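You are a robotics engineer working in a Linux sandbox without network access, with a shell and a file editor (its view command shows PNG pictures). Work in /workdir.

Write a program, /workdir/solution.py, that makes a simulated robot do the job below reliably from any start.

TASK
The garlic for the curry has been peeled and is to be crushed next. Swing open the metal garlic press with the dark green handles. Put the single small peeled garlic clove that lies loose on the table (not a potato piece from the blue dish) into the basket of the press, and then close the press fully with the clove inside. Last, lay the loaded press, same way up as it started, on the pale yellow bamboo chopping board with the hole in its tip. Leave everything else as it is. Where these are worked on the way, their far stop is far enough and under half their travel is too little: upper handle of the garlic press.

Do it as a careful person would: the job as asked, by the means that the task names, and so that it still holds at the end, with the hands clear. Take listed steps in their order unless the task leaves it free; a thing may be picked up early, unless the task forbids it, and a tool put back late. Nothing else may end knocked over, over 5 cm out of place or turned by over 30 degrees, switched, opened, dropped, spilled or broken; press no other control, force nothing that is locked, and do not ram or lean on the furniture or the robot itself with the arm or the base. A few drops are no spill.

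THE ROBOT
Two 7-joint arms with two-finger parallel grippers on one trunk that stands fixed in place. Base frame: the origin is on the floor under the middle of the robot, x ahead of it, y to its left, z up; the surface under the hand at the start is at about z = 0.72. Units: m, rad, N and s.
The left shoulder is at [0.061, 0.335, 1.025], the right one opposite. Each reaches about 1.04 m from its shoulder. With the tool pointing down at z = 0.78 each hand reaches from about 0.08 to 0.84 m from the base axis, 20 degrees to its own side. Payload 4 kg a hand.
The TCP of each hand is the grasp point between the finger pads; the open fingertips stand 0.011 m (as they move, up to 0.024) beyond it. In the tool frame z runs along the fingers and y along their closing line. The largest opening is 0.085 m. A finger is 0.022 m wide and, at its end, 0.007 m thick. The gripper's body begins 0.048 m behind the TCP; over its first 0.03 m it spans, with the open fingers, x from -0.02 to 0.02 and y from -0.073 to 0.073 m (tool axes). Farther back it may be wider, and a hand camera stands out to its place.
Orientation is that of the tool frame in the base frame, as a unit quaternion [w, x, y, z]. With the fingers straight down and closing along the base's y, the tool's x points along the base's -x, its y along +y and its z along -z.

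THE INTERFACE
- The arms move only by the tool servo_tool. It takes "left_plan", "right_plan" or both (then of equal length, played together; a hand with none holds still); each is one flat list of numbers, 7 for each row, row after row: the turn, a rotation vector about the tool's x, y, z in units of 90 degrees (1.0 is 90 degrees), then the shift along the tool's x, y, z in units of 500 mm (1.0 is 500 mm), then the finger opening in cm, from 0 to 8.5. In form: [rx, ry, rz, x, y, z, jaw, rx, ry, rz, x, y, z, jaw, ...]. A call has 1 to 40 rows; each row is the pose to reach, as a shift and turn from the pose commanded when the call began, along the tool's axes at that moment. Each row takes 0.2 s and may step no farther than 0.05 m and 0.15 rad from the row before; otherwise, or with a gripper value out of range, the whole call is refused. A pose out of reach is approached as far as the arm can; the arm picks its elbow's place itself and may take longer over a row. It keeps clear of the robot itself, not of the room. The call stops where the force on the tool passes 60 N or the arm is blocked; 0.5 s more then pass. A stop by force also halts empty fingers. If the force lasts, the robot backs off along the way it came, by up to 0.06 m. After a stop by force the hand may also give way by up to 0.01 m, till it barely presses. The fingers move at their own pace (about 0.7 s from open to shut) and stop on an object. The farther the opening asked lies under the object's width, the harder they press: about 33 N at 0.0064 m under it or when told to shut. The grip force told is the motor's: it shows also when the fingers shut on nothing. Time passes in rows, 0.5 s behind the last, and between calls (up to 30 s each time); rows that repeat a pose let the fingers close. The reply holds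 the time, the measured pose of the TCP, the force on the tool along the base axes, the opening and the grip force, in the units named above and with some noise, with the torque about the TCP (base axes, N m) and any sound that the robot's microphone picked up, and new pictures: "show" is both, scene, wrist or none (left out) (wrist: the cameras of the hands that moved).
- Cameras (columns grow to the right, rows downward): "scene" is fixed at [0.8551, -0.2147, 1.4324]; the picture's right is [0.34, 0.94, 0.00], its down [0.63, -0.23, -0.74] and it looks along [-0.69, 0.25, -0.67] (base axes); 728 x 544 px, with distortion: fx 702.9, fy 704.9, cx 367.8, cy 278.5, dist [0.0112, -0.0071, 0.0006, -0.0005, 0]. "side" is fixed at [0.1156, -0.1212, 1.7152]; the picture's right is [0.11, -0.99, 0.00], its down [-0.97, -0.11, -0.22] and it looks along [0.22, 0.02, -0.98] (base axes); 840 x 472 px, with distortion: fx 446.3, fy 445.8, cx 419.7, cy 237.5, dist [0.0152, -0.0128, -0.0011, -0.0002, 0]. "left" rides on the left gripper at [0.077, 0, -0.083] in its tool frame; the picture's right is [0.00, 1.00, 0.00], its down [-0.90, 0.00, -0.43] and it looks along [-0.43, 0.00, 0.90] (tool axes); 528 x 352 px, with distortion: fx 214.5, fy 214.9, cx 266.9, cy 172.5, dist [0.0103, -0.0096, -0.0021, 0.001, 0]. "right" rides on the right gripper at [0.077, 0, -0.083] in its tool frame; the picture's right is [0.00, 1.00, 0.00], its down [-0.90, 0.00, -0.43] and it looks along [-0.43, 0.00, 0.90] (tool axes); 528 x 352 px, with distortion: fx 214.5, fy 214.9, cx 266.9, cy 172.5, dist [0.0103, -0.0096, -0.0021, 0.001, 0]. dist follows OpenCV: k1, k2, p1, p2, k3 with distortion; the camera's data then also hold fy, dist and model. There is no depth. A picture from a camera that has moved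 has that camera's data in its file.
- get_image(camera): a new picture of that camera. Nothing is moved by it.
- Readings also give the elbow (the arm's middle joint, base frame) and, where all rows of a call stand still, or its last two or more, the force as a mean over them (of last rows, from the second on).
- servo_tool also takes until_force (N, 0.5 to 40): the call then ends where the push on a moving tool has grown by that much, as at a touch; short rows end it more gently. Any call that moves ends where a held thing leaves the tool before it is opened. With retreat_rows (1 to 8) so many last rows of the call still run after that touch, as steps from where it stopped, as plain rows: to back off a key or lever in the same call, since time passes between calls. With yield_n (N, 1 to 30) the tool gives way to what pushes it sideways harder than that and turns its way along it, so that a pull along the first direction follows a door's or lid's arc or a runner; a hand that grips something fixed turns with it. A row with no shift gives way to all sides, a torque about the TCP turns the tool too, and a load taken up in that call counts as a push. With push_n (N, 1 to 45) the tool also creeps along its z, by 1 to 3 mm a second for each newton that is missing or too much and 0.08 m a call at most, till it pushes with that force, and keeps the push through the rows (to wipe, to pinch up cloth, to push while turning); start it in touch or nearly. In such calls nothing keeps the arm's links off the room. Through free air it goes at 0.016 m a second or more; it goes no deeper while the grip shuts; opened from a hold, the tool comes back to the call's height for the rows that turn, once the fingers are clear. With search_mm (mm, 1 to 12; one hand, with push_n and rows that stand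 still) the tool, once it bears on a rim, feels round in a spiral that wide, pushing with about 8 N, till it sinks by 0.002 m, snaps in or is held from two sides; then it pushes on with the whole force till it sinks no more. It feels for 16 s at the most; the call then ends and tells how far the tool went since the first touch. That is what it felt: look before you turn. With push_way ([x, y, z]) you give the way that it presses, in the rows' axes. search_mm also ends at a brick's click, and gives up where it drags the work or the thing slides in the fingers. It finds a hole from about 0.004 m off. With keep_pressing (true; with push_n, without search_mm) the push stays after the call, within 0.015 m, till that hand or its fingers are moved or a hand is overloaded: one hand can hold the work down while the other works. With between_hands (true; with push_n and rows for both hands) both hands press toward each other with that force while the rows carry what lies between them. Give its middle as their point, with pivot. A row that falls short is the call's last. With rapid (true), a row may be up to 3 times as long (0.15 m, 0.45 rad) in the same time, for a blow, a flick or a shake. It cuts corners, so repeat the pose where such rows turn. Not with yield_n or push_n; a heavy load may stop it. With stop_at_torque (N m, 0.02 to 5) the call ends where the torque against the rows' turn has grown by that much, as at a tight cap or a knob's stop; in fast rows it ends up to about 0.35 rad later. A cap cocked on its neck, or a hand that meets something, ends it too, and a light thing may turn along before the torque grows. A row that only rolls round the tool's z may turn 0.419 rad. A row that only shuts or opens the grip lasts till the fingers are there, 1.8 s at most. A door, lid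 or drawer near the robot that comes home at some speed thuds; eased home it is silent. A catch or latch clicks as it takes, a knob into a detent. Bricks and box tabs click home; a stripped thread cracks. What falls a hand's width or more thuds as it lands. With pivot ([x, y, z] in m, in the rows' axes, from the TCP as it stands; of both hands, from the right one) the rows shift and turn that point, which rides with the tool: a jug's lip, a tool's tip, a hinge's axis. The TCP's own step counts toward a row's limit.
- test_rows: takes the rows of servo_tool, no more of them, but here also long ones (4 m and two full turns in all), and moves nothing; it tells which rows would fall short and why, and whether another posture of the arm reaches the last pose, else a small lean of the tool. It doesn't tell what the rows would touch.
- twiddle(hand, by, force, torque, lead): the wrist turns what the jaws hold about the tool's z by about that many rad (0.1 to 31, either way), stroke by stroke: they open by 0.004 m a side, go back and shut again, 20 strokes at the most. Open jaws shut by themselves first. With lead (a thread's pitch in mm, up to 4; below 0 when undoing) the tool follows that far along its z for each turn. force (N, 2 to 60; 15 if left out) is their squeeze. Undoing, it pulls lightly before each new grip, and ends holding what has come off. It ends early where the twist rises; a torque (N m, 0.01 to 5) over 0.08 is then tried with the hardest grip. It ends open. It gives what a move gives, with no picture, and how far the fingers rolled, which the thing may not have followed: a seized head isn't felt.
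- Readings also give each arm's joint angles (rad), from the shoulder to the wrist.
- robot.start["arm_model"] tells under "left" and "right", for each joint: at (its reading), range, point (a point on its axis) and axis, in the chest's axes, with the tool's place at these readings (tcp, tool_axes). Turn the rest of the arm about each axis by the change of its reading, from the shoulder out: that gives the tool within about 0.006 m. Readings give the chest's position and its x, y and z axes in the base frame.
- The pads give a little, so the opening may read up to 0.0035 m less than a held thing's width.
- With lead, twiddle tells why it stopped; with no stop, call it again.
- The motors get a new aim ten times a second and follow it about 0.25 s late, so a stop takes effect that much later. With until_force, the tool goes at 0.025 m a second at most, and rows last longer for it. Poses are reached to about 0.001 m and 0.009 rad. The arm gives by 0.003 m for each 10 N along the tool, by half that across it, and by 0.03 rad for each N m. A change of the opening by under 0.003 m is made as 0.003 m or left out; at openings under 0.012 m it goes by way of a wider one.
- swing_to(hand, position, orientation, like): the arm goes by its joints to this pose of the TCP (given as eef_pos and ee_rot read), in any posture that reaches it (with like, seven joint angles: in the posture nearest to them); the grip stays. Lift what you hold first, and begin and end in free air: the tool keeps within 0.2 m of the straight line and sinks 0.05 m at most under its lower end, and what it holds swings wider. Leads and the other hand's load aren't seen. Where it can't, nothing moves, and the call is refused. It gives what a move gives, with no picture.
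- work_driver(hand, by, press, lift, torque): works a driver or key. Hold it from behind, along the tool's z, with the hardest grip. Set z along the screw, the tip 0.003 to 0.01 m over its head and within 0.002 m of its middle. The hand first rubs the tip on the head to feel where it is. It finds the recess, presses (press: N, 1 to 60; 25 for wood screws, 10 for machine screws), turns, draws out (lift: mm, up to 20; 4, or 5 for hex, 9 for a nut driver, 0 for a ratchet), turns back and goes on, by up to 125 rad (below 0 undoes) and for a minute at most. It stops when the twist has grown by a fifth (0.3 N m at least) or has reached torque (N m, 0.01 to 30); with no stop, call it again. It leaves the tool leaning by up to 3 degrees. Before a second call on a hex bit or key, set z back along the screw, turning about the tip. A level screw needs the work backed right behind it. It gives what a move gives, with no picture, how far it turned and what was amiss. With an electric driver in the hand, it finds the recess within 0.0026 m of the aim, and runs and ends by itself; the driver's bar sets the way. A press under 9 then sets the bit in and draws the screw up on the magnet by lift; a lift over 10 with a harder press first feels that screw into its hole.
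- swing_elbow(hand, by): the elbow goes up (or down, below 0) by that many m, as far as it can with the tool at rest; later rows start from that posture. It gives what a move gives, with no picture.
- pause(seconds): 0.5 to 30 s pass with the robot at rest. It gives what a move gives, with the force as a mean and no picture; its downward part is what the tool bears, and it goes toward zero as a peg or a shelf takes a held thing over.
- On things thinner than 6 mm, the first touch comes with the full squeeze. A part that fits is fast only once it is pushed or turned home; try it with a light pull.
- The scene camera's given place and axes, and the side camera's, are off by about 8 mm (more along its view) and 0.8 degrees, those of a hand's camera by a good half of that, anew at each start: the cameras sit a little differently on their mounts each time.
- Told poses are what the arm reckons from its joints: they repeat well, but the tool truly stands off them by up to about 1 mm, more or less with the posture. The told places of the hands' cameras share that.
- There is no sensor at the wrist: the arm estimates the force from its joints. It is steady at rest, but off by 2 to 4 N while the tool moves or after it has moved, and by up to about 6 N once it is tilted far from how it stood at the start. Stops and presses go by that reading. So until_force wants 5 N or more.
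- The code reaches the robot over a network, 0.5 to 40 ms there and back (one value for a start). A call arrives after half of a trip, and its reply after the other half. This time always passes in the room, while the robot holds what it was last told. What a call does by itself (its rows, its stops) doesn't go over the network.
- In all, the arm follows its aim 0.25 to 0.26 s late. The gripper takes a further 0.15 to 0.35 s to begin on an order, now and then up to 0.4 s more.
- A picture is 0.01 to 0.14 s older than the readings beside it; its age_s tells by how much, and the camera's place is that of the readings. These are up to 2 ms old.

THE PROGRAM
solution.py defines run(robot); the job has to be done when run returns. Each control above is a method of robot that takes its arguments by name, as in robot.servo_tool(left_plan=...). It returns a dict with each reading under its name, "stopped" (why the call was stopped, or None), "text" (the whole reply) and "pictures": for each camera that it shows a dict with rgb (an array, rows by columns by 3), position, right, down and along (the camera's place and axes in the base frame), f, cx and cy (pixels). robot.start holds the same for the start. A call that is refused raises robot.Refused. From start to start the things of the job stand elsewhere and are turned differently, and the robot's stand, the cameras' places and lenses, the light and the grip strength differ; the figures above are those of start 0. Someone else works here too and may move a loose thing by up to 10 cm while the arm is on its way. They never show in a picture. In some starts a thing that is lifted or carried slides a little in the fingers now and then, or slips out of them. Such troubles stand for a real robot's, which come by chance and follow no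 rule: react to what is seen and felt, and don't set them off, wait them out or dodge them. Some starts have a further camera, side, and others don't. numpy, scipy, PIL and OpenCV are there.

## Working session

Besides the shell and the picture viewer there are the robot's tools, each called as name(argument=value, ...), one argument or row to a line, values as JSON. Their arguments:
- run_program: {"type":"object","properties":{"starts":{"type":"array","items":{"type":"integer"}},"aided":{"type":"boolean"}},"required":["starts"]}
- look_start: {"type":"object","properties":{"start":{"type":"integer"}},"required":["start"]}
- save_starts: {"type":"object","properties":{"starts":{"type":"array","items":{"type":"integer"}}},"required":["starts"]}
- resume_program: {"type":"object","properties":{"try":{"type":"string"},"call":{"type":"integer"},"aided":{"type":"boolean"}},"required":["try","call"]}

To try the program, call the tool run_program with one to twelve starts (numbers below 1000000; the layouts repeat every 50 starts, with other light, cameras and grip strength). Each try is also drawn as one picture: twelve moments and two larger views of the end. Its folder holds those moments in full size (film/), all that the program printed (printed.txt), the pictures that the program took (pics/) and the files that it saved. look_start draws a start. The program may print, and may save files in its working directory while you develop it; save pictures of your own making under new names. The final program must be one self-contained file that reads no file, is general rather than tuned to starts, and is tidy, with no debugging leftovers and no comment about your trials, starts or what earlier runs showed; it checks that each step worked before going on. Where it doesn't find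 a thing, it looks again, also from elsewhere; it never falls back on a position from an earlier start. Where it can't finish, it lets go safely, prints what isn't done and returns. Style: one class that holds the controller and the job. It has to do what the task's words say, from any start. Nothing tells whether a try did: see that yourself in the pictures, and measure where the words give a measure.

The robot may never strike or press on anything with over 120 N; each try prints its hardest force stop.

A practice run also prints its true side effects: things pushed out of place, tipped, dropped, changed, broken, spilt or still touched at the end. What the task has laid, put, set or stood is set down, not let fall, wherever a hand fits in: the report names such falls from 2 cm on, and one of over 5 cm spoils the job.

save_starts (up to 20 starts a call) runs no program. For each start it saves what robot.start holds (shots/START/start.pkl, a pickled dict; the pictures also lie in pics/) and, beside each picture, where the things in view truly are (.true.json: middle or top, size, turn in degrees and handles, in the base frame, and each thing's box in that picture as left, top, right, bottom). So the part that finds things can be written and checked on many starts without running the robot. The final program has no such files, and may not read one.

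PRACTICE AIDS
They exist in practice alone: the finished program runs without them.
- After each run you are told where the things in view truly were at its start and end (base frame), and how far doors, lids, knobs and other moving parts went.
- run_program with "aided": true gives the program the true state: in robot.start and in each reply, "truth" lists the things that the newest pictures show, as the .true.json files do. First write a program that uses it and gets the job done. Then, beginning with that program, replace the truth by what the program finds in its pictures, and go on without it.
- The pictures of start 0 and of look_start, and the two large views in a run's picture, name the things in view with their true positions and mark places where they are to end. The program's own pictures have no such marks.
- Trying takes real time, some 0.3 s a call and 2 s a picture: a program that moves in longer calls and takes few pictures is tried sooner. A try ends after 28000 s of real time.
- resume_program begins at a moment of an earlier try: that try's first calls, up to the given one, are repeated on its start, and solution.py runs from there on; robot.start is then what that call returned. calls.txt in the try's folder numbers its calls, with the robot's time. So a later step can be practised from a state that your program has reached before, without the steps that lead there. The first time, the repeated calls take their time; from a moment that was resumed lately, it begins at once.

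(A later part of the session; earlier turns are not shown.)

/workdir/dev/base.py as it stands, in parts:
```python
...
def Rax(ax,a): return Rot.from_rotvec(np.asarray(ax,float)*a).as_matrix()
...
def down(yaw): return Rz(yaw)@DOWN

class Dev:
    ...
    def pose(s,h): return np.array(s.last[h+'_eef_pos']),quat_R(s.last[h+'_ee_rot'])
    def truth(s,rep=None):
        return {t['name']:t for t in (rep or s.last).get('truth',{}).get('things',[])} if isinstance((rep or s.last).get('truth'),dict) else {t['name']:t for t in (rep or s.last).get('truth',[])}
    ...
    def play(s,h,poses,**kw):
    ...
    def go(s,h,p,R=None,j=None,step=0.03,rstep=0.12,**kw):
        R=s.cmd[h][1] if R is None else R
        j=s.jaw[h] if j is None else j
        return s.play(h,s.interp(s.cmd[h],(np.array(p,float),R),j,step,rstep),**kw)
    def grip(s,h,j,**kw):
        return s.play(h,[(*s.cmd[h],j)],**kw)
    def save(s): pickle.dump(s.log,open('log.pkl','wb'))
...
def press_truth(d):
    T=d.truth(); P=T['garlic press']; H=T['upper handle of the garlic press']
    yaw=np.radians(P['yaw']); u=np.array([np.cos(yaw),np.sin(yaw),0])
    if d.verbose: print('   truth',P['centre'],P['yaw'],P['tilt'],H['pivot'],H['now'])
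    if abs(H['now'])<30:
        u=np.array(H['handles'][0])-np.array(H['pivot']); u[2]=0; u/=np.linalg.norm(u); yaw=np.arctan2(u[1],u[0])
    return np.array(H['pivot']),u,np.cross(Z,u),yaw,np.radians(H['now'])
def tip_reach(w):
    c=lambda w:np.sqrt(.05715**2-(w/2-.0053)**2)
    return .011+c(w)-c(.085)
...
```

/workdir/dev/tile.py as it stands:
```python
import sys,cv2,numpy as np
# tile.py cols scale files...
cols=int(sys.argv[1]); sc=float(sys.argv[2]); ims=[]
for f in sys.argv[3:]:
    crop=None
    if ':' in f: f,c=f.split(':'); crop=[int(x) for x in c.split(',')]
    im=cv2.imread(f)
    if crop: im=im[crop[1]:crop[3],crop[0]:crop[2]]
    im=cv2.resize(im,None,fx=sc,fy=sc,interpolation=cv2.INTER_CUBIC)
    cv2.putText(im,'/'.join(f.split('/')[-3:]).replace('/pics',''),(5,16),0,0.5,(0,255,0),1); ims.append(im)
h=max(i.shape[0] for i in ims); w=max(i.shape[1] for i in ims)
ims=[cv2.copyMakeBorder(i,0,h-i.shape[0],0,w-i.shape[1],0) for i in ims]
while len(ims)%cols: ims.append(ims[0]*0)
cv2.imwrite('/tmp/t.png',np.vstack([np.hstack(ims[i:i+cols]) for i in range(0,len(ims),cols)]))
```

```bash
cd /workdir; cat > dev/e7.py <<'E'
def turn(d,h,p,y0,y1,j=None,step=0.03,rstep=0.14,**kw):
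    p0=d.cmd[h][0]; p=np.array(p,float); j=d.jaw[h] if j is None else j
    n=max(1,int(np.ceil(max(np.linalg.norm(p-p0)/step,abs(y1-y0)/rstep))))
    d.play(h,[(p0+(p-p0)*k/n,down(y0+(y1-y0)*k/n),j) for k in range(1,n+1)],**kw); return y1
def rep(d,tag):
    T=d.truth(); P=T['garlic press']; H=T['upper handle of the garlic press']; C=T.get('peeled garlic clove',{})
    L=d.last
    print(tag,'press',P['centre'],P['yaw'],P['tilt'],'piv',H['pivot'],H['now'],'clove',C.get('centre'),C.get('yaw'),'| w',L['left_gripper_width'],L['left_gripper_force'],'F',L['left_ft_force'],'q',L['left_joint angles'],'el',L['left_elbow'],'err',np.round((d.pose('left')[0]-d.cmd['left'][0])*1e3,1))
def run(robot):
    d=Dev(robot); h='left'; d.verbose=False
    d.go('right',[0.33,-0.52,1.12])
    B=np.array([t for t in robot.start['truth'] if t['name']=='bamboo chopping board' and 'top' in t][0]['top'])
    piv,u,v,yaw,th=press_truth(d)
    Y=np.radians(250)
    opts=[(abs(dl)+0.3*abs(y0+dl-Y),y0,y0+dl) for y0 in yaw+np.pi*np.arange(-2,3) for dl in (Y-yaw)%(2*np.pi)+np.array([0,-2*np.pi]) if -.2<y0<4.7 and -.2<y0+dl<4.7]
    _,y0,y1=min(opts)
    y=turn(d,h,piv+u*.102+Z*.10,0,y0,j=4.2,show='both'); rep(d,'over')
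    d.last=robot.pause(seconds=2)
    for i in range(2):
        piv,u,v,yaw,th=press_truth(d); yn=y0+((yaw-y0+np.pi/2)%np.pi-np.pi/2); y1+=0; 
        y=turn(d,h,piv+u*.102+Z*.06,y,yn,show='wrist'); y0=yn
    y1=y0+((Y-yaw-(y1-y0)+np.pi)%(2*np.pi)-np.pi)+(y1-y0)
    g=piv+u*.102; g[2]=.7475
    d.go(h,g,step=.012,show='wrist'); d.grip(h,1.2,show='wrist'); rep(d,'gripped')
    d.go(h,g+Z*.03,step=.01)
    W=B+np.array([-.125,-.2,0]); W[2]=.7475
    d.go(h,W+Z*.03,step=.02); y=turn(d,h,W+Z*.03,y,y1,show='both'); rep(d,'turned')
    d.go(h,W+Z*.0005,step=.008); d.grip(h,4.2); d.go(h,W+Z*.08,show='wrist'); rep(d,'placed')
    y=turn(d,h,W+Z*.08,y,Y,show='both')
    piv,u,v,yaw,th=press_truth(d)
    al=np.radians(48); r=.13
    def hand(th,back=0):
        R=Rax(v,al)@down(yaw); p=u*r+Z*0.003-R[:,2]*(0.015+back)
        M=Rax(v,-th); return piv+M@p,M@R
    d.go(h,*hand(0,.04),show='both'); rep(d,'pre')
    d.go(h,*hand(0),step=.01,show='wrist'); d.grip(h,1.2); rep(d,'hgrip')
    for a,b in((0,41),(41,82),(82,123)):
        d.play(h,[(*hand(np.radians(t)),1.2) for t in np.linspace(a,b,13)[1:]],show='both'); rep(d,'open%d'%b)
    d.grip(h,4.2); rep(d,'let go')
    top=np.radians(123)
    d.go(h,*hand(top,.05),step=.015,show='both'); rep(d,'back')
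    d.go(h,piv-u*.13+Z*.24,down(yaw),show='both'); rep(d,'up')
    C=d.truth()['peeled garlic clove']; c=np.array(C['centre']); cy=np.radians(C['yaw'])
    yc=min([a for a in cy+np.pi*np.arange(-2,3) if -.2<a<4.7],key=lambda a:abs(a-1.22))
    y=turn(d,h,[c[0],c[1],.98],Y,yc,j=3.5,show='wrist')
    d.go(h,c+Z*.08,show='wrist'); d.last=robot.pause(seconds=2)
    c=np.array(d.truth()['peeled garlic clove']['centre']); g=np.array([c[0],c[1],.72+.0025+tip_reach(.014)])
    d.go(h,g+Z*.03,show='wrist'); d.go(h,g,step=.01,show='wrist'); d.grip(h,0.9,show='wrist'); rep(d,'clove')
    d.go(h,g+Z*.06,step=.015,show='wrist'); rep(d,'lifted')
    piv,u,v,yaw,th=press_truth(d); yl=(yaw+np.pi)%(2*np.pi)
    b=piv+u*.028; b[2]=.72+.0275+tip_reach(.014)
    y=turn(d,h,b+u*.08+Z*.04,y,yl,show='wrist')
    d.go(h,b+Z*.02,show='both'); rep(d,'over basket')
    d.go(h,b,step=.005,show='both'); rep(d,'at rim')
    d.grip(h,2.2,show='wrist'); rep(d,'dropped')
    d.go(h,b+Z*.04+u*.03,show='wrist'); d.go(h,b+Z*.08+u*.08,j=4.2,show='wrist'); d.go(h,b+Z*.22+u*.08,show='wrist')
    y=turn(d,h,piv-u*.13+Z*.24,y,Y,show='wrist')
    piv,u,v,yaw,th=press_truth(d); top=th
    d.go(h,*hand(top,.05),show='both'); rep(d,'pre2')
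    d.go(h,*hand(top),step=.01); d.grip(h,1.2); rep(d,'regrip')
    T=np.degrees(top)
    for a,b in((T,60),(60,12),(12,4),(4,0),(0,-1.5)):
        d.play(h,[(*hand(np.radians(t)),1.2) for t in np.linspace(a,b,2+int((a-b)/3.5))[1:]],show='wrist'); rep(d,'close%d'%b)
    d.grip(h,4.2); d.go(h,*hand(0,.05),show='wrist'); rep(d,'closed')
    piv,u,v,yaw,th=press_truth(d); g=piv+u*.102; g[2]=.7475
    d.go(h,g+Z*.06,down(yaw),show='wrist'); d.go(h,g,step=.012); d.grip(h,1.2); rep(d,'gripped')
    d.go(h,g+Z*.025,step=.01); e=B+np.array([-.005,.005,0]); e[2]=.7575
    d.go(h,e+Z*.015,step=.02,show='both'); d.go(h,e+Z*.0005,step=.005); d.grip(h,4.2); d.go(h,e+Z*.12,show='both'); rep(d,'end')
    d.save()
E
cat dev/base.py dev/e7.py > solution.py
```

```text
(no output)
```

run_program(
  starts=[0],
  aided=true,
)

```text
start 0: the program ran to its end; ended at 105 s after 56 calls; force stops 0; side effects: none; picture: runs/010_start0/film.png
truly, at the start (base frame, m): upper handle of the garlic press middle [0.349, -0.057, 0.752], turned to -0.0 degrees (shut 0.0, open 125.0); peeled garlic clove middle [0.233, -0.169, 0.725], turned -69.0 degrees; basket of the garlic press top [0.414, -0.077, 0.726], turned 163.0 degrees; garlic press middle [0.359, -0.06, 0.738], turned 163.0 degrees; bamboo chopping board top [0.478, 0.189, 0.73], turned 90.0 degrees; rice cooker COOK key middle [0.584, -0.489, 0.86], slid to -0.0 (shut 0.0, open 0.002); rice cooker lid middle [0.425, -0.56, 0.901], turned to -0.0 degrees (shut 0.0, open 92.0); rice cooker OFF key middle [0.584, -0.514, 0.86], slid to -0.0 (shut 0.0, open 0.002); onion skin middle [0.53, 0.013, 0.751], turned 86.0 degrees; piece of carrot middle [0.399, -0.304, 0.737], turned -25.0 degrees; piece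 of carrot middle [0.403, -0.341, 0.738], turned 112.0 degrees; carrot peeling middle [0.54, 0.052, 0.746], turned 94.0 degrees; piece of potato middle [0.533, -0.295, 0.735], turned -87.0 degrees; carrot peeling middle [0.547, 0.061, 0.743], turned 91.0 degrees; blue dish middle [0.545, -0.325, 0.743], turned 90.0 degrees; piece of potato middle [0.516, -0.337, 0.734], turned -41.0 degrees
truly, at the end (base frame, m): upper handle of the garlic press middle [0.477, 0.2, 0.763], turned to -0.0 degrees (shut 0.0, open 125.0); peeled garlic clove middle [-12.581, 79.194, -99.994], turned -94.0 degrees; basket of the garlic press top [0.503, 0.263, 0.737], turned -111.0 degrees; garlic press middle [0.481, 0.21, 0.749], turned -111.0 degrees; bamboo chopping board top [0.479, 0.189, 0.73], turned 90.0 degrees; bamboo chopping board middle [0.469, 0.199, 0.725], turned 116.0 degrees; carrot peeling middle [0.547, 0.061, 0.743], turned 91.0 degrees; peeled onion middle [0.31, 0.206, 0.749], turned 130.0 degrees; carrot peeling middle [0.54, 0.052, 0.746], turned 94.0 degrees; onion skin middle [0.546, 0.032, 0.744], turned 90.0 degrees; onion skin middle [0.53, 0.013, 0.751], turned 86.0 degrees; onion skin middle [0.595, 0.046, 0.737], turned 90.0 degrees; outer onion layer middle [0.577, 0.043, 0.751], turned 90.0 degrees; rice cooker lid middle [0.425, -0.56, 0.901], turned to -0.0 degrees (shut 0.0, open 92.0); folded paper box middle [0.564, 0.0, 0.74], turned 79.0 degrees; curry plate middle [0.705, 0.285, 0.742], turned 90.0 degrees
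truly, parts that move: upper handle of the garlic press turns from 0 (shut) to 125 (open) degrees: -0 at the start, -0 to 125 on the way, -0 at the end; rice cooker COOK key slides from 0 (shut) to 2 (open) mm: -0 at the start, -0 to -0 on the way, -0 at the end; rice cooker lid turns from 0 (shut) to 92 (open) degrees: -0 at the start, -0 to -0 on the way, -0 at the end; rice cooker OFF key slides from 0 (shut) to 2 (open) mm: -0 at the start, -0 to -0 on the way, -0 at the end
99] err [ 0.4  0.1 -0. ]
pre2 press [0.36, 0.004, 0.738] -110.0 0 piv [0.39, 0.085, 0.75] 125.0 clove [0.381, 0.057, 0.732] -102.0 | w 0.042 0.1 F [-1.9, 0.3, -1.4] q [-0.272, 1.089, 0.113, 1.6, -0.908, 1.712, -0.288] el [0.4181, 0.435, 1.2189] err [ 0.8 -0.2  0.3]
regrip press [0.36, 0.004, 0.738] -110.0 0 piv [0.39, 0.085, 0.75] 125.0 clove [0.381, 0.057, 0.733] -102.0 | w 0.0227 32.7 F [-2.4, -0.4, -1.0] q [-0.209, 1.084, 0.084, 1.703, -0.962, 1.609, -0.253] el [0.4229, 0.413, 1.2211] err [ 0.5 -0.  -0.3]
close60 press [0.361, 0.004, 0.738] -110.0 0 piv [0.391, 0.085, 0.75] 59.4 clove [0.382, 0.057, 0.733] -102.0 | w 0.0227 32.8 F [-2.5, 1.1, 1.0] q [0.887, 0.468, 0.358, 1.899, -0.499, 0.82, -1.445] el [0.1859, 0.1848, 1.3989] err [-0.1 -0.6  0.2]
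close12 press [0.362, 0.002, 0.738] -110.0 0 piv [0.391, 0.083, 0.75] 21.6 clove [0.381, 0.055, 0.732] -100.0 | w 0.0227 32.6 F [1.4, 1.9, 17.0] q [1.497, 1.061, 0.634, 1.311, -0.061, 1.309, -2.232] el [0.0942, -0.038, 1.227] err [ 1.5 -0.3  8.1]
close4 press [0.363, 0.002, 0.738] -110.0 0 piv [0.392, 0.082, 0.75] 15.3 clove [0.382, 0.054, 0.73] -100.0 | w 0.0232 32.7 F [-1.8, 3.8, 25.9] q [1.511, 1.166, 0.641, 1.203, -0.038, 1.407, -2.267] el [0.0901, -0.0568, 1.187] err [ 1.9 -1.  12.2]
close0 press [0.363, 0.001, 0.739] -110.0 1 piv [0.392, 0.082, 0.752] 12.5 clove [0.381, 0.053, 0.732] -100.0 | w 0.0232 32.3 F [-3.5, 6.9, 35.7] q [1.515, 1.223, 0.646, 1.133, -0.024, 1.471, -2.285] el [0.0889, -0.066, 1.1639] err [ 2.  -2.3 15.7]
close-1 press [0.363, 0.001, 0.74] -110.0 1 piv [0.393, 0.081, 0.754] 12.1 clove [0.383, 0.05, 0.733] -97.0 | w 0.0232 32.8 F [-3.8, 5.5, 41.1] q [1.518, 1.237, 0.649, 1.117, -0.019, 1.485, -2.292] el [0.0881, -0.0679, 1.159] err [ 2.4 -3.  18.7]
closed press [0.364, -0.006, 0.738] -111.0 0 piv [0.395, 0.074, 0.75] -0.0 clove [-12.581, 79.194, -99.994] -94.0 | w 0.0425 0.1 F [-0.7, 0.2, -1.8] q [1.532, 1.203, 0.642, 1.059, -0.037, 1.536, -2.3] el [0.082, -0.0631, 1.1731] err [-0.   3.1  1.3]
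gripped press [0.366, -0.007, 0.738] -111.0 1 piv [0.397, 0.073, 0.75] -0.0 clove [-12.581, 79.194, -99.994] -94.0 | w 0.0227 33.6 F [-0.3, -1.4, -0.8] q [1.002, 0.773, 0.25, 1.864, -0.456, 0.517, -1.627] el [0.224, 0.084, 1.325] err [ 0.3 -0.9 -1.8]
end press [0.481, 0.21, 0.749] -111.0 4 piv [0.512, 0.29, 0.761] -0.0 clove [-12.581, 79.194, -99.994] -94.0 | w 0.0425 0.0 F [0.9, 0.0, -1.3] q [0.463, 0.518, 0.295, 1.848, -0.295, 0.803, -1.197] el [0.2509, 0.241, 1.3889] err [  1.8   5.9 -16.3]
```

```bash
cd /workdir; cut -c1-330 runs/010_start0/printed.txt; cat runs/010_start0/calls.txt | cut -c1-120 | tail -22; python3 -c "
import pickle
L=pickle.load(open('runs/010_start0/log.pkl','rb'))
for s in L[-16:-7]: print(s['t'],[l for l in s['text'].split('\n') if not l.startswith(('left_','right_','chest','t:'))][:4])
" | cut -c1-400
```

```text
over press [0.359, -0.06, 0.738] 163.0 0 piv [0.441, -0.085, 0.75] -0.0 clove [0.233, -0.169, 0.725] -69.0 | w 0.0425 0.1 F [0.9, 0.0, -0.2] q [1.054, 0.62, 0.185, 1.684, -0.143, 0.852, -0.517] el [0.1859, 0.119, 1.3671] err [ 0.3  0.2 -0.9]
gripped press [0.359, -0.059, 0.738] 163.0 0 piv [0.441, -0.085, 0.75] -0.0 clove [0.233, -0.169, 0.725] -69.0 | w 0.0227 33.3 F [-1.6, 0.3, -1.8] q [1.021, 0.803, 0.14, 1.747, -0.18, 0.606, -0.482] el [0.223, 0.0741, 1.3161] err [ 0.7  0.  -0.2]
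turned press [0.359, 0.003, 0.768] -110.0 0 piv [0.389, 0.083, 0.78] -0.0 clove [0.233, -0.169, 0.725] -69.0 | w 0.0227 32.5 F [-1.7, 0.3, -1.0] q [1.22, 0.754, 0.543, 1.852, -0.572, 0.698, -1.566] el [0.166, 0.06, 1.329] err [ 0.  -0.1 -0.6]
placed press [0.36, 0.002, 0.738] -110.0 0 piv [0.389, 0.083, 0.75] -0.0 clove [0.233, -0.169, 0.725] -69.0 | w 0.0425 0.1 F [-1.7, -0.9, 0.0] q [1.271, 0.665, 0.628, 1.824, -0.524, 0.82, -1.597] el [0.144, 0.0811, 1.353] err [0.9 0.4 0.1]
pre press [0.36, 0.002, 0.738] -110.0 0 piv [0.389, 0.083, 0.75] -0.0 clove [0.233, -0.169, 0.725] -69.0 | w 0.0425 0.1 F [-0.1, -1.0, -1.1] q [1.581, 1.311, 0.826, 0.991, -0.171, 1.616, -2.206] el [0.0629, -0.0779, 1.1289] err [ 0.2 -0.5 -0.1]
hgrip press [0.36, 0.002, 0.738] -110.0 0 piv [0.389, 0.083, 0.75] -0.0 clove [0.233, -0.169, 0.725] -69.0 | w 0.0227 32.4 F [-0.8, -0.6, 1.5] q [1.585, 1.316, 0.819, 1.115, -0.175, 1.491, -2.192] el [0.062, -0.0779, 1.1261] err [ 0.   0.3 -0.6]
open41 press [0.361, 0.002, 0.739] -110.0 1 piv [0.391, 0.083, 0.752] 41.1 clove [0.233, -0.169, 0.725] -69.0 | w 0.0227 32.5 F [-2.1, 0.3, 0.8] q [1.381, 0.677, 0.714, 1.737, -0.384, 0.942, -1.758] el [0.1171, 0.0689, 1.35] err [ 0.  -0.8  0.4]
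open82 press [0.36, 0.005, 0.738] -111.0 0 piv [0.391, 0.085, 0.75] 81.2 clove [0.233, -0.169, 0.725] -69.0 | w 0.0227 32.8 F [-1.2, 1.3, -1.5] q [0.536, 0.517, 0.417, 1.983, -0.929, 1.065, -0.735] el [0.243, 0.2281, 1.39] err [ 0.  -0.5 -0.2]
open123 press [0.36, 0.004, 0.738] -110.0 0 piv [0.39, 0.084, 0.75] 122.8 clove [0.233, -0.169, 0.725] -69.0 | w 0.0227 32.7 F [-1.3, 0.4, 2.1] q [-0.089, 1.059, 0.25, 1.735, -1.033, 1.686, -0.188] el [0.426, 0.3678, 1.229] err [0.3 0.5 0.9]
let go press [0.36, 0.004, 0.738] -110.0 0 piv [0.39, 0.084, 0.75] 125.0 clove [0.233, -0.169, 0.725] -69.0 | w 0.0425 0.0 F [-2.3, -0.1, -1.0] q [-0.089, 1.061, 0.25, 1.735, -1.033, 1.686, -0.188] el [0.426, 0.3678, 1.229] err [0.4 0.7 0.7]
back press [0.36, 0.004, 0.738] -110.0 0 piv [0.39, 0.084, 0.75] 125.0 clove [0.233, -0.169, 0.725] -69.0 | w 0.0425 0.0 F [-2.0, -0.4, -1.4] q [-0.159, 1.058, 0.274, 1.641, -0.974, 1.765, -0.232] el [0.4219, 0.3941, 1.2299] err [ 0.2  0.  -0.3]
up press [0.36, 0.004, 0.738] -110.0 0 piv [0.39, 0.084, 0.75] 125.0 clove [0.233, -0.169, 0.725] -69.0 | w 0.0425 0.0 F [0.5, -0.3, -1.2] q [0.826, 0.288, 0.658, 1.761, -0.194, 1.154, -1.328] el [0.1482, 0.2439, 1.4269] err [ 0.3 -0.1  0.1]
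clove press [0.36, 0.004, 0.738] -110.0 0 piv [0.39, 0.084, 0.75] 125.0 clove [0.234, -0.169, 0.726] -66.0 | w 0.0145 20.7 F [0.3, 0.5, 0.6] q [1.225, 0.874, -0.014, 1.555, 0.016, 0.712, -0.042] el [0.1742, 0.0281, 1.2948] err [ 0.3  0.2 -0.3]
lifted press [0.36, 0.004, 0.738] -110.0 0 piv [0.39, 0.084, 0.75] 125.0 clove [0.233, -0.169, 0.786] -66.0 | w 0.0145 20.9 F [-1.2, 0.6, -1.6] q [1.222, 0.773, -0.021, 1.527, 0.017, 0.841, -0.044] el [0.1649, 0.056, 1.326] err [ 0.   0.2 -0.2]
over basket press [0.36, 0.004, 0.738] -110.0 0 piv [0.39, 0.084, 0.75] 125.0 clove [0.382, 0.058, 0.772] -102.0 | w 0.0145 20.3 F [1.3, 0.4, -0.2] q [0.529, 0.651, -0.248, 1.925, 0.269, 0.593, 0.962] el [0.282, 0.207, 1.3598] err [ 0.4 -0.1 -0.6]
at rim press [0.36, 0.004, 0.738] -110.0 0 piv [0.39, 0.084, 0.75] 125.0 clove [0.382, 0.058, 0.753] -102.0 | w 0.0145 20.1 F [-0.6, 0.7, 0.5] q [0.557, 0.689, -0.209, 1.937, 0.267, 0.538, 0.974] el [0.2889, 0.1941, 1.3499] err [ 0.3  0.1 -0.1]
dropped press [0.36, 0.004, 0.738] -110.0 0 piv [0.39, 0.085, 0.75] 125.0 clove [0.381, 0.057, 0.732] -102.0 | w 0.022 0.1 F [0.0, 0.9, 0.0] q [0.557, 0.689, -0.211, 1.937, 0.265, 0.539, 0.974] el [0.2889, 0.1941, 1.3499] err [ 0.4  0.1 -0. ]
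pre2 press [0.36, 0.004, 0.738] -110.0 0 piv [0.39, 0.085, 0.75] 125.0 clove [0.381, 0.057, 0.732] -102.0 | w 0.042 0.1 F [-1.9, 0.3, -1.4] q [-0.272, 1.089, 0.113, 1.6, -0.908, 1.712, -0.288] el [0.4181, 0.435, 1.2189] err [ 0.8 -0.2  0.3]
regrip press [0.36, 0.004, 0.738] -110.0 0 piv [0.39, 0.085, 0.75] 125.0 clove [0.381, 0.057, 0.733] -102.0 | w 0.0227 32.7 F [-2.4, -0.4, -1.0] q [-0.209, 1.084, 0.084, 1.703, -0.962, 1.609, -0.253] el [0.4229, 0.413, 1.2211] err [ 0.5 -0.  -0.3]
close60 press [0.361, 0.004, 0.738] -110.0 0 piv [0.391, 0.085, 0.75] 59.4 clove [0.382, 0.057, 0.733] -102.0 | w 0.0227 32.8 F [-2.5, 1.1, 1.0] q [0.887, 0.468, 0.358, 1.899, -0.499, 0.82, -1.445] el [0.1859, 0.1848, 1.3989] err [-0.1 -0.6  0.2]
close12 press [0.362, 0.002, 0.738] -110.0 0 piv [0.391, 0.083, 0.75] 21.6 clove [0.381, 0.055, 0.732] -100.0 | w 0.0227 32.6 F [1.4, 1.9, 17.0] q [1.497, 1.061, 0.634, 1.311, -0.061, 1.309, -2.232] el [0.0942, -0.038, 1.227] err [ 1.5 -0.3  8.1]
close4 press [0.363, 0.002, 0.738] -110.0 0 piv [0.392, 0.082, 0.75] 15.3 clove [0.382, 0.054, 0.73] -100.0 | w 0.0232 32.7 F [-1.8, 3.8, 25.9] q [1.511, 1.166, 0.641, 1.203, -0.038, 1.407, -2.267] el [0.0901, -0.0568, 1.187] err [ 1.9 -1.  12.2]
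close0 press [0.363, 0.001, 0.739] -110.0 1 piv [0.392, 0.082, 0.752] 12.5 clove [0.381, 0.053, 0.732] -100.0 | w 0.0232 32.3 F [-3.5, 6.9, 35.7] q [1.515, 1.223, 0.646, 1.133, -0.024, 1.471, -2.285] el [0.0889, -0.066, 1.1639] err [ 2.  -2.3 15.7]
close-1 press [0.363, 0.001, 0.74] -110.0 1 piv [0.393, 0.081, 0.754] 12.1 clove [0.383, 0.05, 0.733] -97.0 | w 0.0232 32.8 F [-3.8, 5.5, 41.1] q [1.518, 1.237, 0.649, 1.117, -0.019, 1.485, -2.292] el [0.0881, -0.0679, 1.159] err [ 2.4 -3.  18.7]
closed press [0.364, -0.006, 0.738] -111.0 0 piv [0.395, 0.074, 0.75] -0.0 clove [-12.581, 79.194, -99.994] -94.0 | w 0.0425 0.1 F [-0.7, 0.2, -1.8] q [1.532, 1.203, 0.642, 1.059, -0.037, 1.536, -2.3] el [0.082, -0.0631, 1.1731] err [-0.   3.1  1.3]
gripped press [0.366, -0.007, 0.738] -111.0 1 piv [0.397, 0.073, 0.75] -0.0 clove [-12.581, 79.194, -99.994] -94.0 | w 0.0227 33.6 F [-0.3, -1.4, -0.8] q [1.002, 0.773, 0.25, 1.864, -0.456, 0.517, -1.627] el [0.224, 0.084, 1.325] err [ 0.3 -0.9 -1.8]
end press [0.481, 0.21, 0.749] -111.0 4 piv [0.512, 0.29, 0.761] -0.0 clove [-12.581, 79.194, -99.994] -94.0 | w 0.0425 0.0 F [0.9, 0.0, -1.3] q [0.463, 0.518, 0.295, 1.848, -0.295, 0.803, -1.197] el [0.2509, 0.241, 1.3889] err [  1.8   5.9 -16.3]
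35 63.6 s servo_tool
36 64.7 s servo_tool
37 66.2 s servo_tool
38 71.3 s servo_tool
39 74.2 s servo_tool
40 75.8 s servo_tool
41 77.1 s servo_tool
42 81.6 s servo_tool
43 84.9 s servo_tool
44 86.0 s servo_tool
45 86.9 s servo_tool
46 87.6 s servo_tool
47 90.3 s servo_tool
48 91.2 s servo_tool
49 93.2 s servo_tool
50 95.1 s servo_tool
51 96.4 s servo_tool
52 97.5 s servo_tool
53 100.6 s servo_tool
54 101.7 s servo_tool
55 103.9 s servo_tool
56 105.3 s servo_tool
77.1 ["left joints allow a turn about the tool's z of: [5.061, -2.967]"]
81.6 ["left joints allow a turn about the tool's z of: [6.109, -2.269]"]
84.9 ["left joints allow a turn about the tool's z of: [6.109, -1.571]"]
86.0 ["left joints allow a turn about the tool's z of: [6.109, -1.396]"]
86.9 ["left joints allow a turn about the tool's z of: [5.934, -1.222]"]
87.6 ["left joints allow a turn about the tool's z of: [5.934, -1.222]"]
90.3 ["left hand out of reach, approached as far as the arm can: row 1 (row 1: the arm can't take that pose from this posture; short by 0.0 m and 0.07 rad)", "left joints allow a turn about the tool's z of: [5.934, -1.396]"]
91.2 ["left joints allow a turn about the tool's z of: [5.934, -1.222]"]
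93.2 ["left joints allow a turn about the tool's z of: [6.109, -1.92]"]
```

View /workdir/runs/010_start0/film.png

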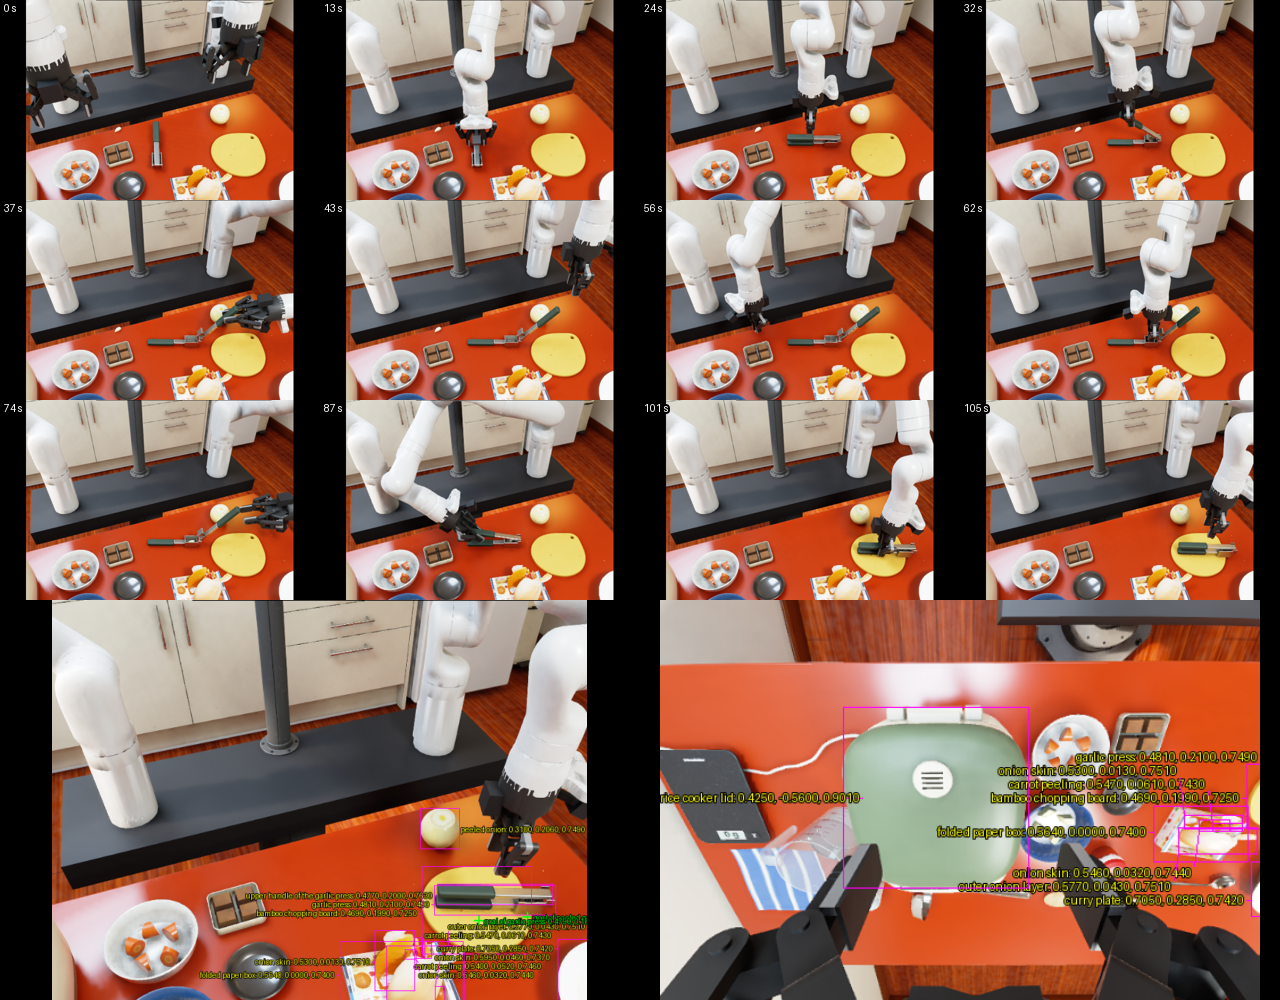

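```bash
cd /workdir; ls runs/010_start0/pics/*.png | tail -28 | xargs -n1 basename | tr '\n' ' '; ls runs/010_start0 runs/010_start0/film; P=runs/010_start0/pics; python3 dev/tile.py 3 2 $P/033_left.png:150,120,380,330 $P/035_left.png:150,120,380,330 $P/037_left.png:150,120,380,330 $P/043_left.png:150,20,380,230 $P/046_left.png:150,20,380,230 $P/048_left.png:150,20,380,230; python3 -c "
import pickle
L=pickle.load(open('runs/010_start0/log.pkl','rb'))
for s in L[-12:-7]:
  print(s['t'],s['text'][:150].replace('\n',' | '))
  print([t for t in s['truth'] if 'clove' in t['name'] or 'garlic' in t['name'] and 'press' not in t['name']])
print([t['name'] for t in L[-1]['truth']])
"
```

```text
026_left.png 029_left.png 030_left.png 031_left.png 033_left.png 034_left.png 035_left.png 035_scene.png 036_left.png 036_scene.png 037_left.png 038_left.png 039_left.png 040_left.png 041_left.png 043_left.png 043_scene.png 046_left.png 048_left.png 049_left.png 050_left.png 052_left.png 054_left.png 055_left.png 060_left.png 060_scene.png 063_left.png 063_scene.png runs/010_start0:
calls.txt
film
film.png
log.pkl
pics
printed.txt
solution.py

runs/010_start0/film:
00_0s.png
01_13s.png
02_24s.png
03_32s.png
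04_37s.png
05_43s.png
06_56s.png
07_62s.png
08_74s.png
09_87s.png
10_101s.png
11_105s.png
86.9 t: 86.9 | left_eef_pos: [0.3437, -0.0499, 0.7787] | left_ee_rot: [-0.224, 0.752, 0.529, 0.324] | left_ft_force: [-3.5, 6.9, 35.7] | left_wrist_torque: [-1.34,
[{'name': 'peeled garlic clove', 'centre': [0.381, 0.053, 0.732], 'size': [0.027, 0.015, 0.011], 'yaw': -100.0, 'tilt': 38, 'foot_top_z': [0.72, 0.744]}]
87.6 t: 87.6 | left_eef_pos: [0.344, -0.0509, 0.778] | left_ee_rot: [-0.225, 0.749, 0.527, 0.332] | left_ft_force: [-3.8, 5.5, 41.1] | left_wrist_torque: [-1.58, 0
[{'name': 'peeled garlic clove', 'centre': [0.383, 0.05, 0.733], 'size': [0.027, 0.015, 0.011], 'yaw': -97.0, 'tilt': 5, 'foot_top_z': [0.726, 0.739]}]
90.3 t: 90.3 | left_eef_pos: [0.3448, -0.0546, 0.7881] | left_ee_rot: [-0.214, 0.754, 0.529, 0.324] | left_ft_force: [0.4, -2.3, 1.3] | left_mean force: [0.41, -1.
[{'name': 'peeled garlic clove', 'centre': [0.384, 0.041, 0.732], 'size': [0.027, 0.015, 0.011], 'yaw': -94.0, 'tilt': 5, 'foot_top_z': [0.725, 0.738]}]
91.2 t: 91.2 | left_eef_pos: [0.329, -0.0795, 0.7978] | left_ee_rot: [-0.208, 0.758, 0.532, 0.315] | left_ft_force: [-0.7, 0.2, -1.8] | left_wrist_torque: [0.03, -
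[{'name': 'peeled garlic clove', 'centre': [-12.581, 79.194, -99.994], 'size': [0.027, 0.015, 0.011], 'yaw': -94.0, 'tilt': 5, 'foot_top_z': [-100.001, -99.988]}]
93.2 t: 93.2 | left_eef_pos: [0.3589, -0.0181, 0.8057] | left_ee_rot: [0.026, 0.825, 0.564, -0.019] | left_ft_force: [-0.5, 1.1, 0.1] | left_wrist_torque: [-0.15, 
[{'name': 'peeled garlic clove', 'centre': [-12.581, 79.194, -99.994], 'size': [0.027, 0.015, 0.011], 'yaw': -94.0, 'tilt': 5, 'foot_top_z': [-100.001, -99.988]}]
['upper handle of the garlic press', 'peeled garlic clove', 'basket of the garlic press', 'garlic press', 'bamboo chopping board', 'bamboo chopping board', 'carrot peeling', 'peeled onion', 'carrot peeling', 'onion skin', 'onion skin', 'onion skin', 'outer onion layer', 'rice cooker lid', 'folded paper box', 'curry plate']
```

View /tmp/t.png

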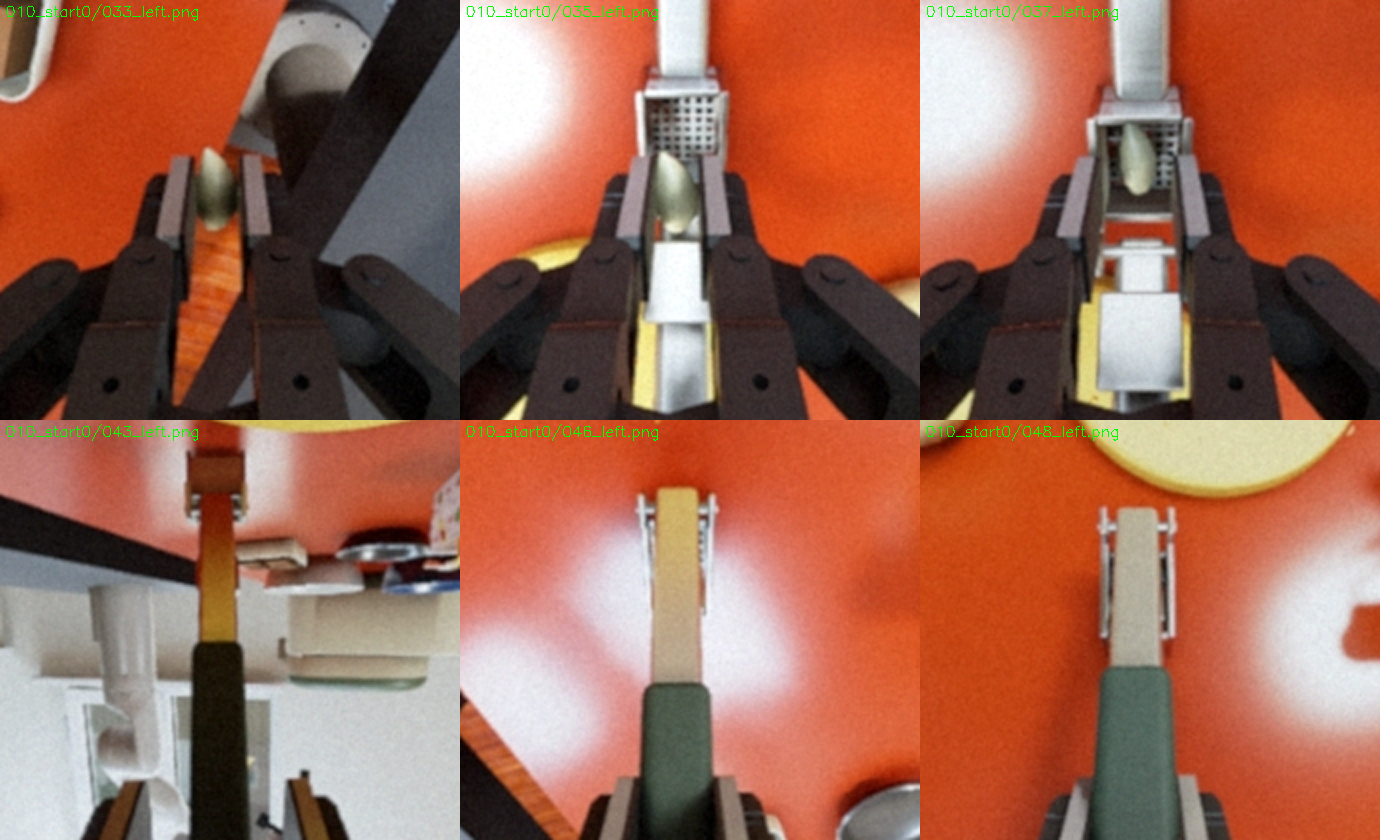

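```bash
cd /workdir; python3 -c "
import pickle
L=pickle.load(open('runs/010_start0/log.pkl','rb'))
for s in L[-14:-5]:
  T={t['name']:t for t in s['truth']}
  print(s['t'],T['upper handle of the garlic press']['now'],T['upper handle of the garlic press']['pivot'],T['peeled garlic clove']['centre'],T['peeled garlic clove']['tilt'],[l for l in s['text'].split('\n') if not l.startswith(('left_','right_','chest','t:','left joints'))])
print(L[-9]['text']); print(L[-9]['truth'][:4])
"; sed -n '38,50p' runs/010_start0/calls.txt; cat runs/010_start0/pics/046_left.json | head -c 600; P=runs/010_start0/pics; python3 dev/tile.py 3 2.5 $P/049_left.png:180,20,350,200 $P/050_left.png:180,20,350,200 $P/052_left.png:180,20,350,200 $P/054_left.png:180,20,350,200 $P/055_left.png:180,50,350,230  runs/010_start0/film/11_105s.png:510,340,680,520
```

```text
84.9 21.6 [0.391, 0.083, 0.75] [0.381, 0.055, 0.732] 56 []
86.0 15.3 [0.392, 0.082, 0.75] [0.382, 0.054, 0.73] 53 []
86.9 12.5 [0.392, 0.082, 0.752] [0.381, 0.053, 0.732] 38 []
87.6 12.1 [0.393, 0.081, 0.754] [0.383, 0.05, 0.733] 5 []
90.3 17.6 [0.395, 0.074, 0.75] [0.384, 0.041, 0.732] 5 ["left hand out of reach, approached as far as the arm can: row 1 (row 1: the arm can't take that pose from this posture; short by 0.0 m and 0.07 rad)"]
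91.2 -0.0 [0.395, 0.074, 0.75] [-12.581, 79.194, -99.994] 5 []
93.2 -0.0 [0.395, 0.074, 0.75] [-12.581, 79.194, -99.994] 5 []
95.1 -0.0 [0.395, 0.074, 0.75] [-12.581, 79.194, -99.994] 5 []
96.4 -0.0 [0.397, 0.073, 0.75] [-12.581, 79.194, -99.994] 5 []
t: 91.2
left_eef_pos: [0.329, -0.0795, 0.7978]
left_ee_rot: [-0.208, 0.758, 0.532, 0.315]
left_ft_force: [-0.7, 0.2, -1.8]
left_wrist_torque: [0.03, -0.59, -0.14]
left_gripper_width: 0.0425
left_gripper_force: 0.1
left_joint angles: [1.532, 1.203, 0.642, 1.059, -0.037, 1.536, -2.3]
left_elbow: [0.082, -0.0631, 1.1731]
right_eef_pos: [0.3295, -0.5202, 1.1203]
right_ee_rot: [0.0, 0.0, 1.0, 0.0]
right_ft_force: [-1.6, -0.9, -0.7]
right_wrist_torque: [0.05, -0.3, 0.01]
right_gripper_width: 0.0853
right_gripper_force: 0.0
right_joint angles: [-1.637, 0.665, -1.902, 1.557, 0.641, 1.784, 2.951]
right_elbow: [0.0289, -0.5842, 1.359]
left joints allow a turn about the tool's z of: [5.934, -1.222]
chest position: [0.0, -0.0, 1.0248]
chest axes: [[1.0, 0.0, 0.0], [0.0, 1.0, 0.0], [0.0, 0.0, 1.0]]
[{'name': 'upper handle of the garlic press', 'centre': [0.361, -0.016, 0.752], 'handles': [[0.342, -0.064, 0.754]], 'moves': 'turns', 'axis': [-0.93, 0.36, 0.0], 'pivot': [0.395, 0.074, 0.75], 'now': -0.0, 'shut_open': [0.0, 125.0]}, {'name': 'peeled garlic clove', 'centre': [-12.581, 79.194, -99.994], 'size': [0.027, 0.015, 0.011], 'yaw': -94.0, 'tilt': 5, 'foot_top_z': [-100.001, -99.988]}, {'name': 'basket of the garlic press', 'top': [0.385, 0.048, 0.726], 'size': [0.037, 0.025], 'yaw': -111.0}, {'name': 'garlic press', 'centre': [0.364, -0.006, 0.738], 'size': [0.184, 0.032, 0.036], 'yaw': -111.0, 'tilt': 0, 'foot_top_z': [0.72, 0.756]}]
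38 71.3 s servo_tool
39 74.2 s servo_tool
40 75.8 s servo_tool
41 77.1 s servo_tool
42 81.6 s servo_tool
43 84.9 s servo_tool
44 86.0 s servo_tool
45 86.9 s servo_tool
46 87.6 s servo_tool
47 90.3 s servo_tool
48 91.2 s servo_tool
49 93.2 s servo_tool
50 95.1 s servo_tool
{"position": [0.4001, 0.1148, 0.9443], "right": [0.9405, -0.3399, -0.001], "down": [-0.2705, -0.75, 0.6036], "along": [-0.2059, -0.5675, -0.7973], "f": 214.5, "cx": 266.9, "cy": 172.5, "fy": 214.9, "dist": [0.0103, -0.0096, -0.0021, 0.001, 0], "model": "radial", "age_s": 0.035}
```

View /tmp/t.png

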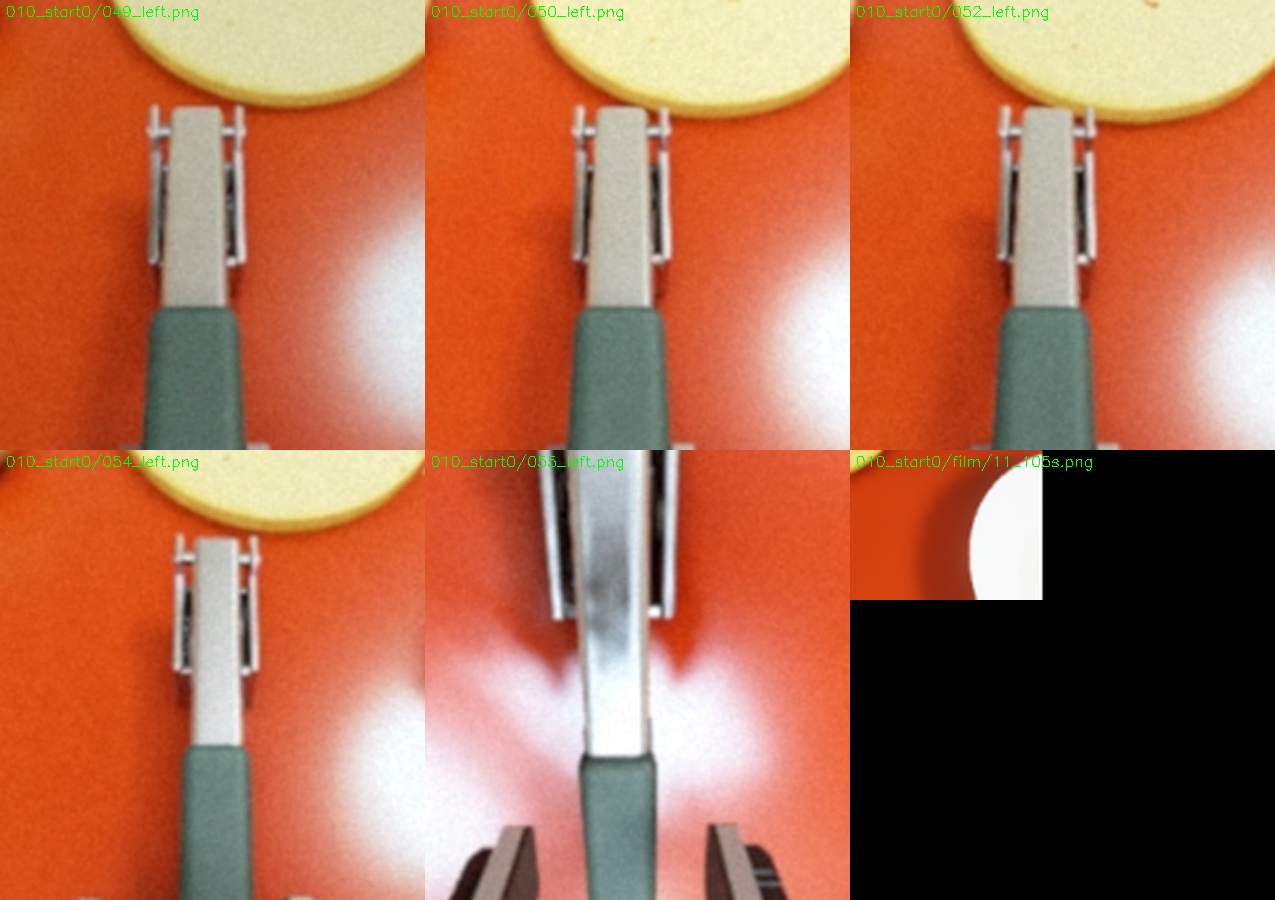

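```bash
cd /workdir; cat > dev/e8.py <<'E'
def rep(d,tag):
    T=d.truth(); P=T['garlic press']; H=T['upper handle of the garlic press']; C=T.get('peeled garlic clove',{})
    L=d.last; c=np.array(C.get('centre',[0,0,0]))-H['pivot']; a=np.radians(P['yaw'])
    print(tag,L['t'],'ang',H['now'],'tilt',P['tilt'],'clove u,v,z',np.round([1e3*(c[0]*np.cos(a)+c[1]*np.sin(a)),1e3*(-c[0]*np.sin(a)+c[1]*np.cos(a)),1e3*c[2]+30],0),C.get('tilt'),C.get('foot_top_z'),'F',L['left_ft_force'],[l for l in L['text'].split('\n') if not l.startswith(('left_','right_','chest','t:','left joints'))] or '')
def run(robot):
    d=Dev(robot); h='left'; d.verbose=False; d.jaw[h]=1.2
    piv,u,v,yaw,th=press_truth(d); p0,R0=d.pose(h)
    def hand(t,back=0):
        M=Rax(v,th-np.radians(t)); return piv+M@(p0-piv-R0[:,2]*back),M@R0
    d.play(h,[(*hand(t),1.2) for t in range(57,35,-3)]); rep(d,'36')
    for t in (33,30,28,26):
        d.play(h,[(*hand(t),1.2)]); rep(d,t)
    d.grip(h,4.2); rep(d,'rel')
    for i in range(3): d.last=robot.pause(seconds=2); rep(d,'wait')
    d.go(h,*hand(26,.05)); rep(d,'back')
    for i in range(4): d.last=robot.pause(seconds=5); rep(d,'wait')
    d.save()
E
cat dev/base.py dev/e8.py > solution.py
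```

```text
(no output)
```

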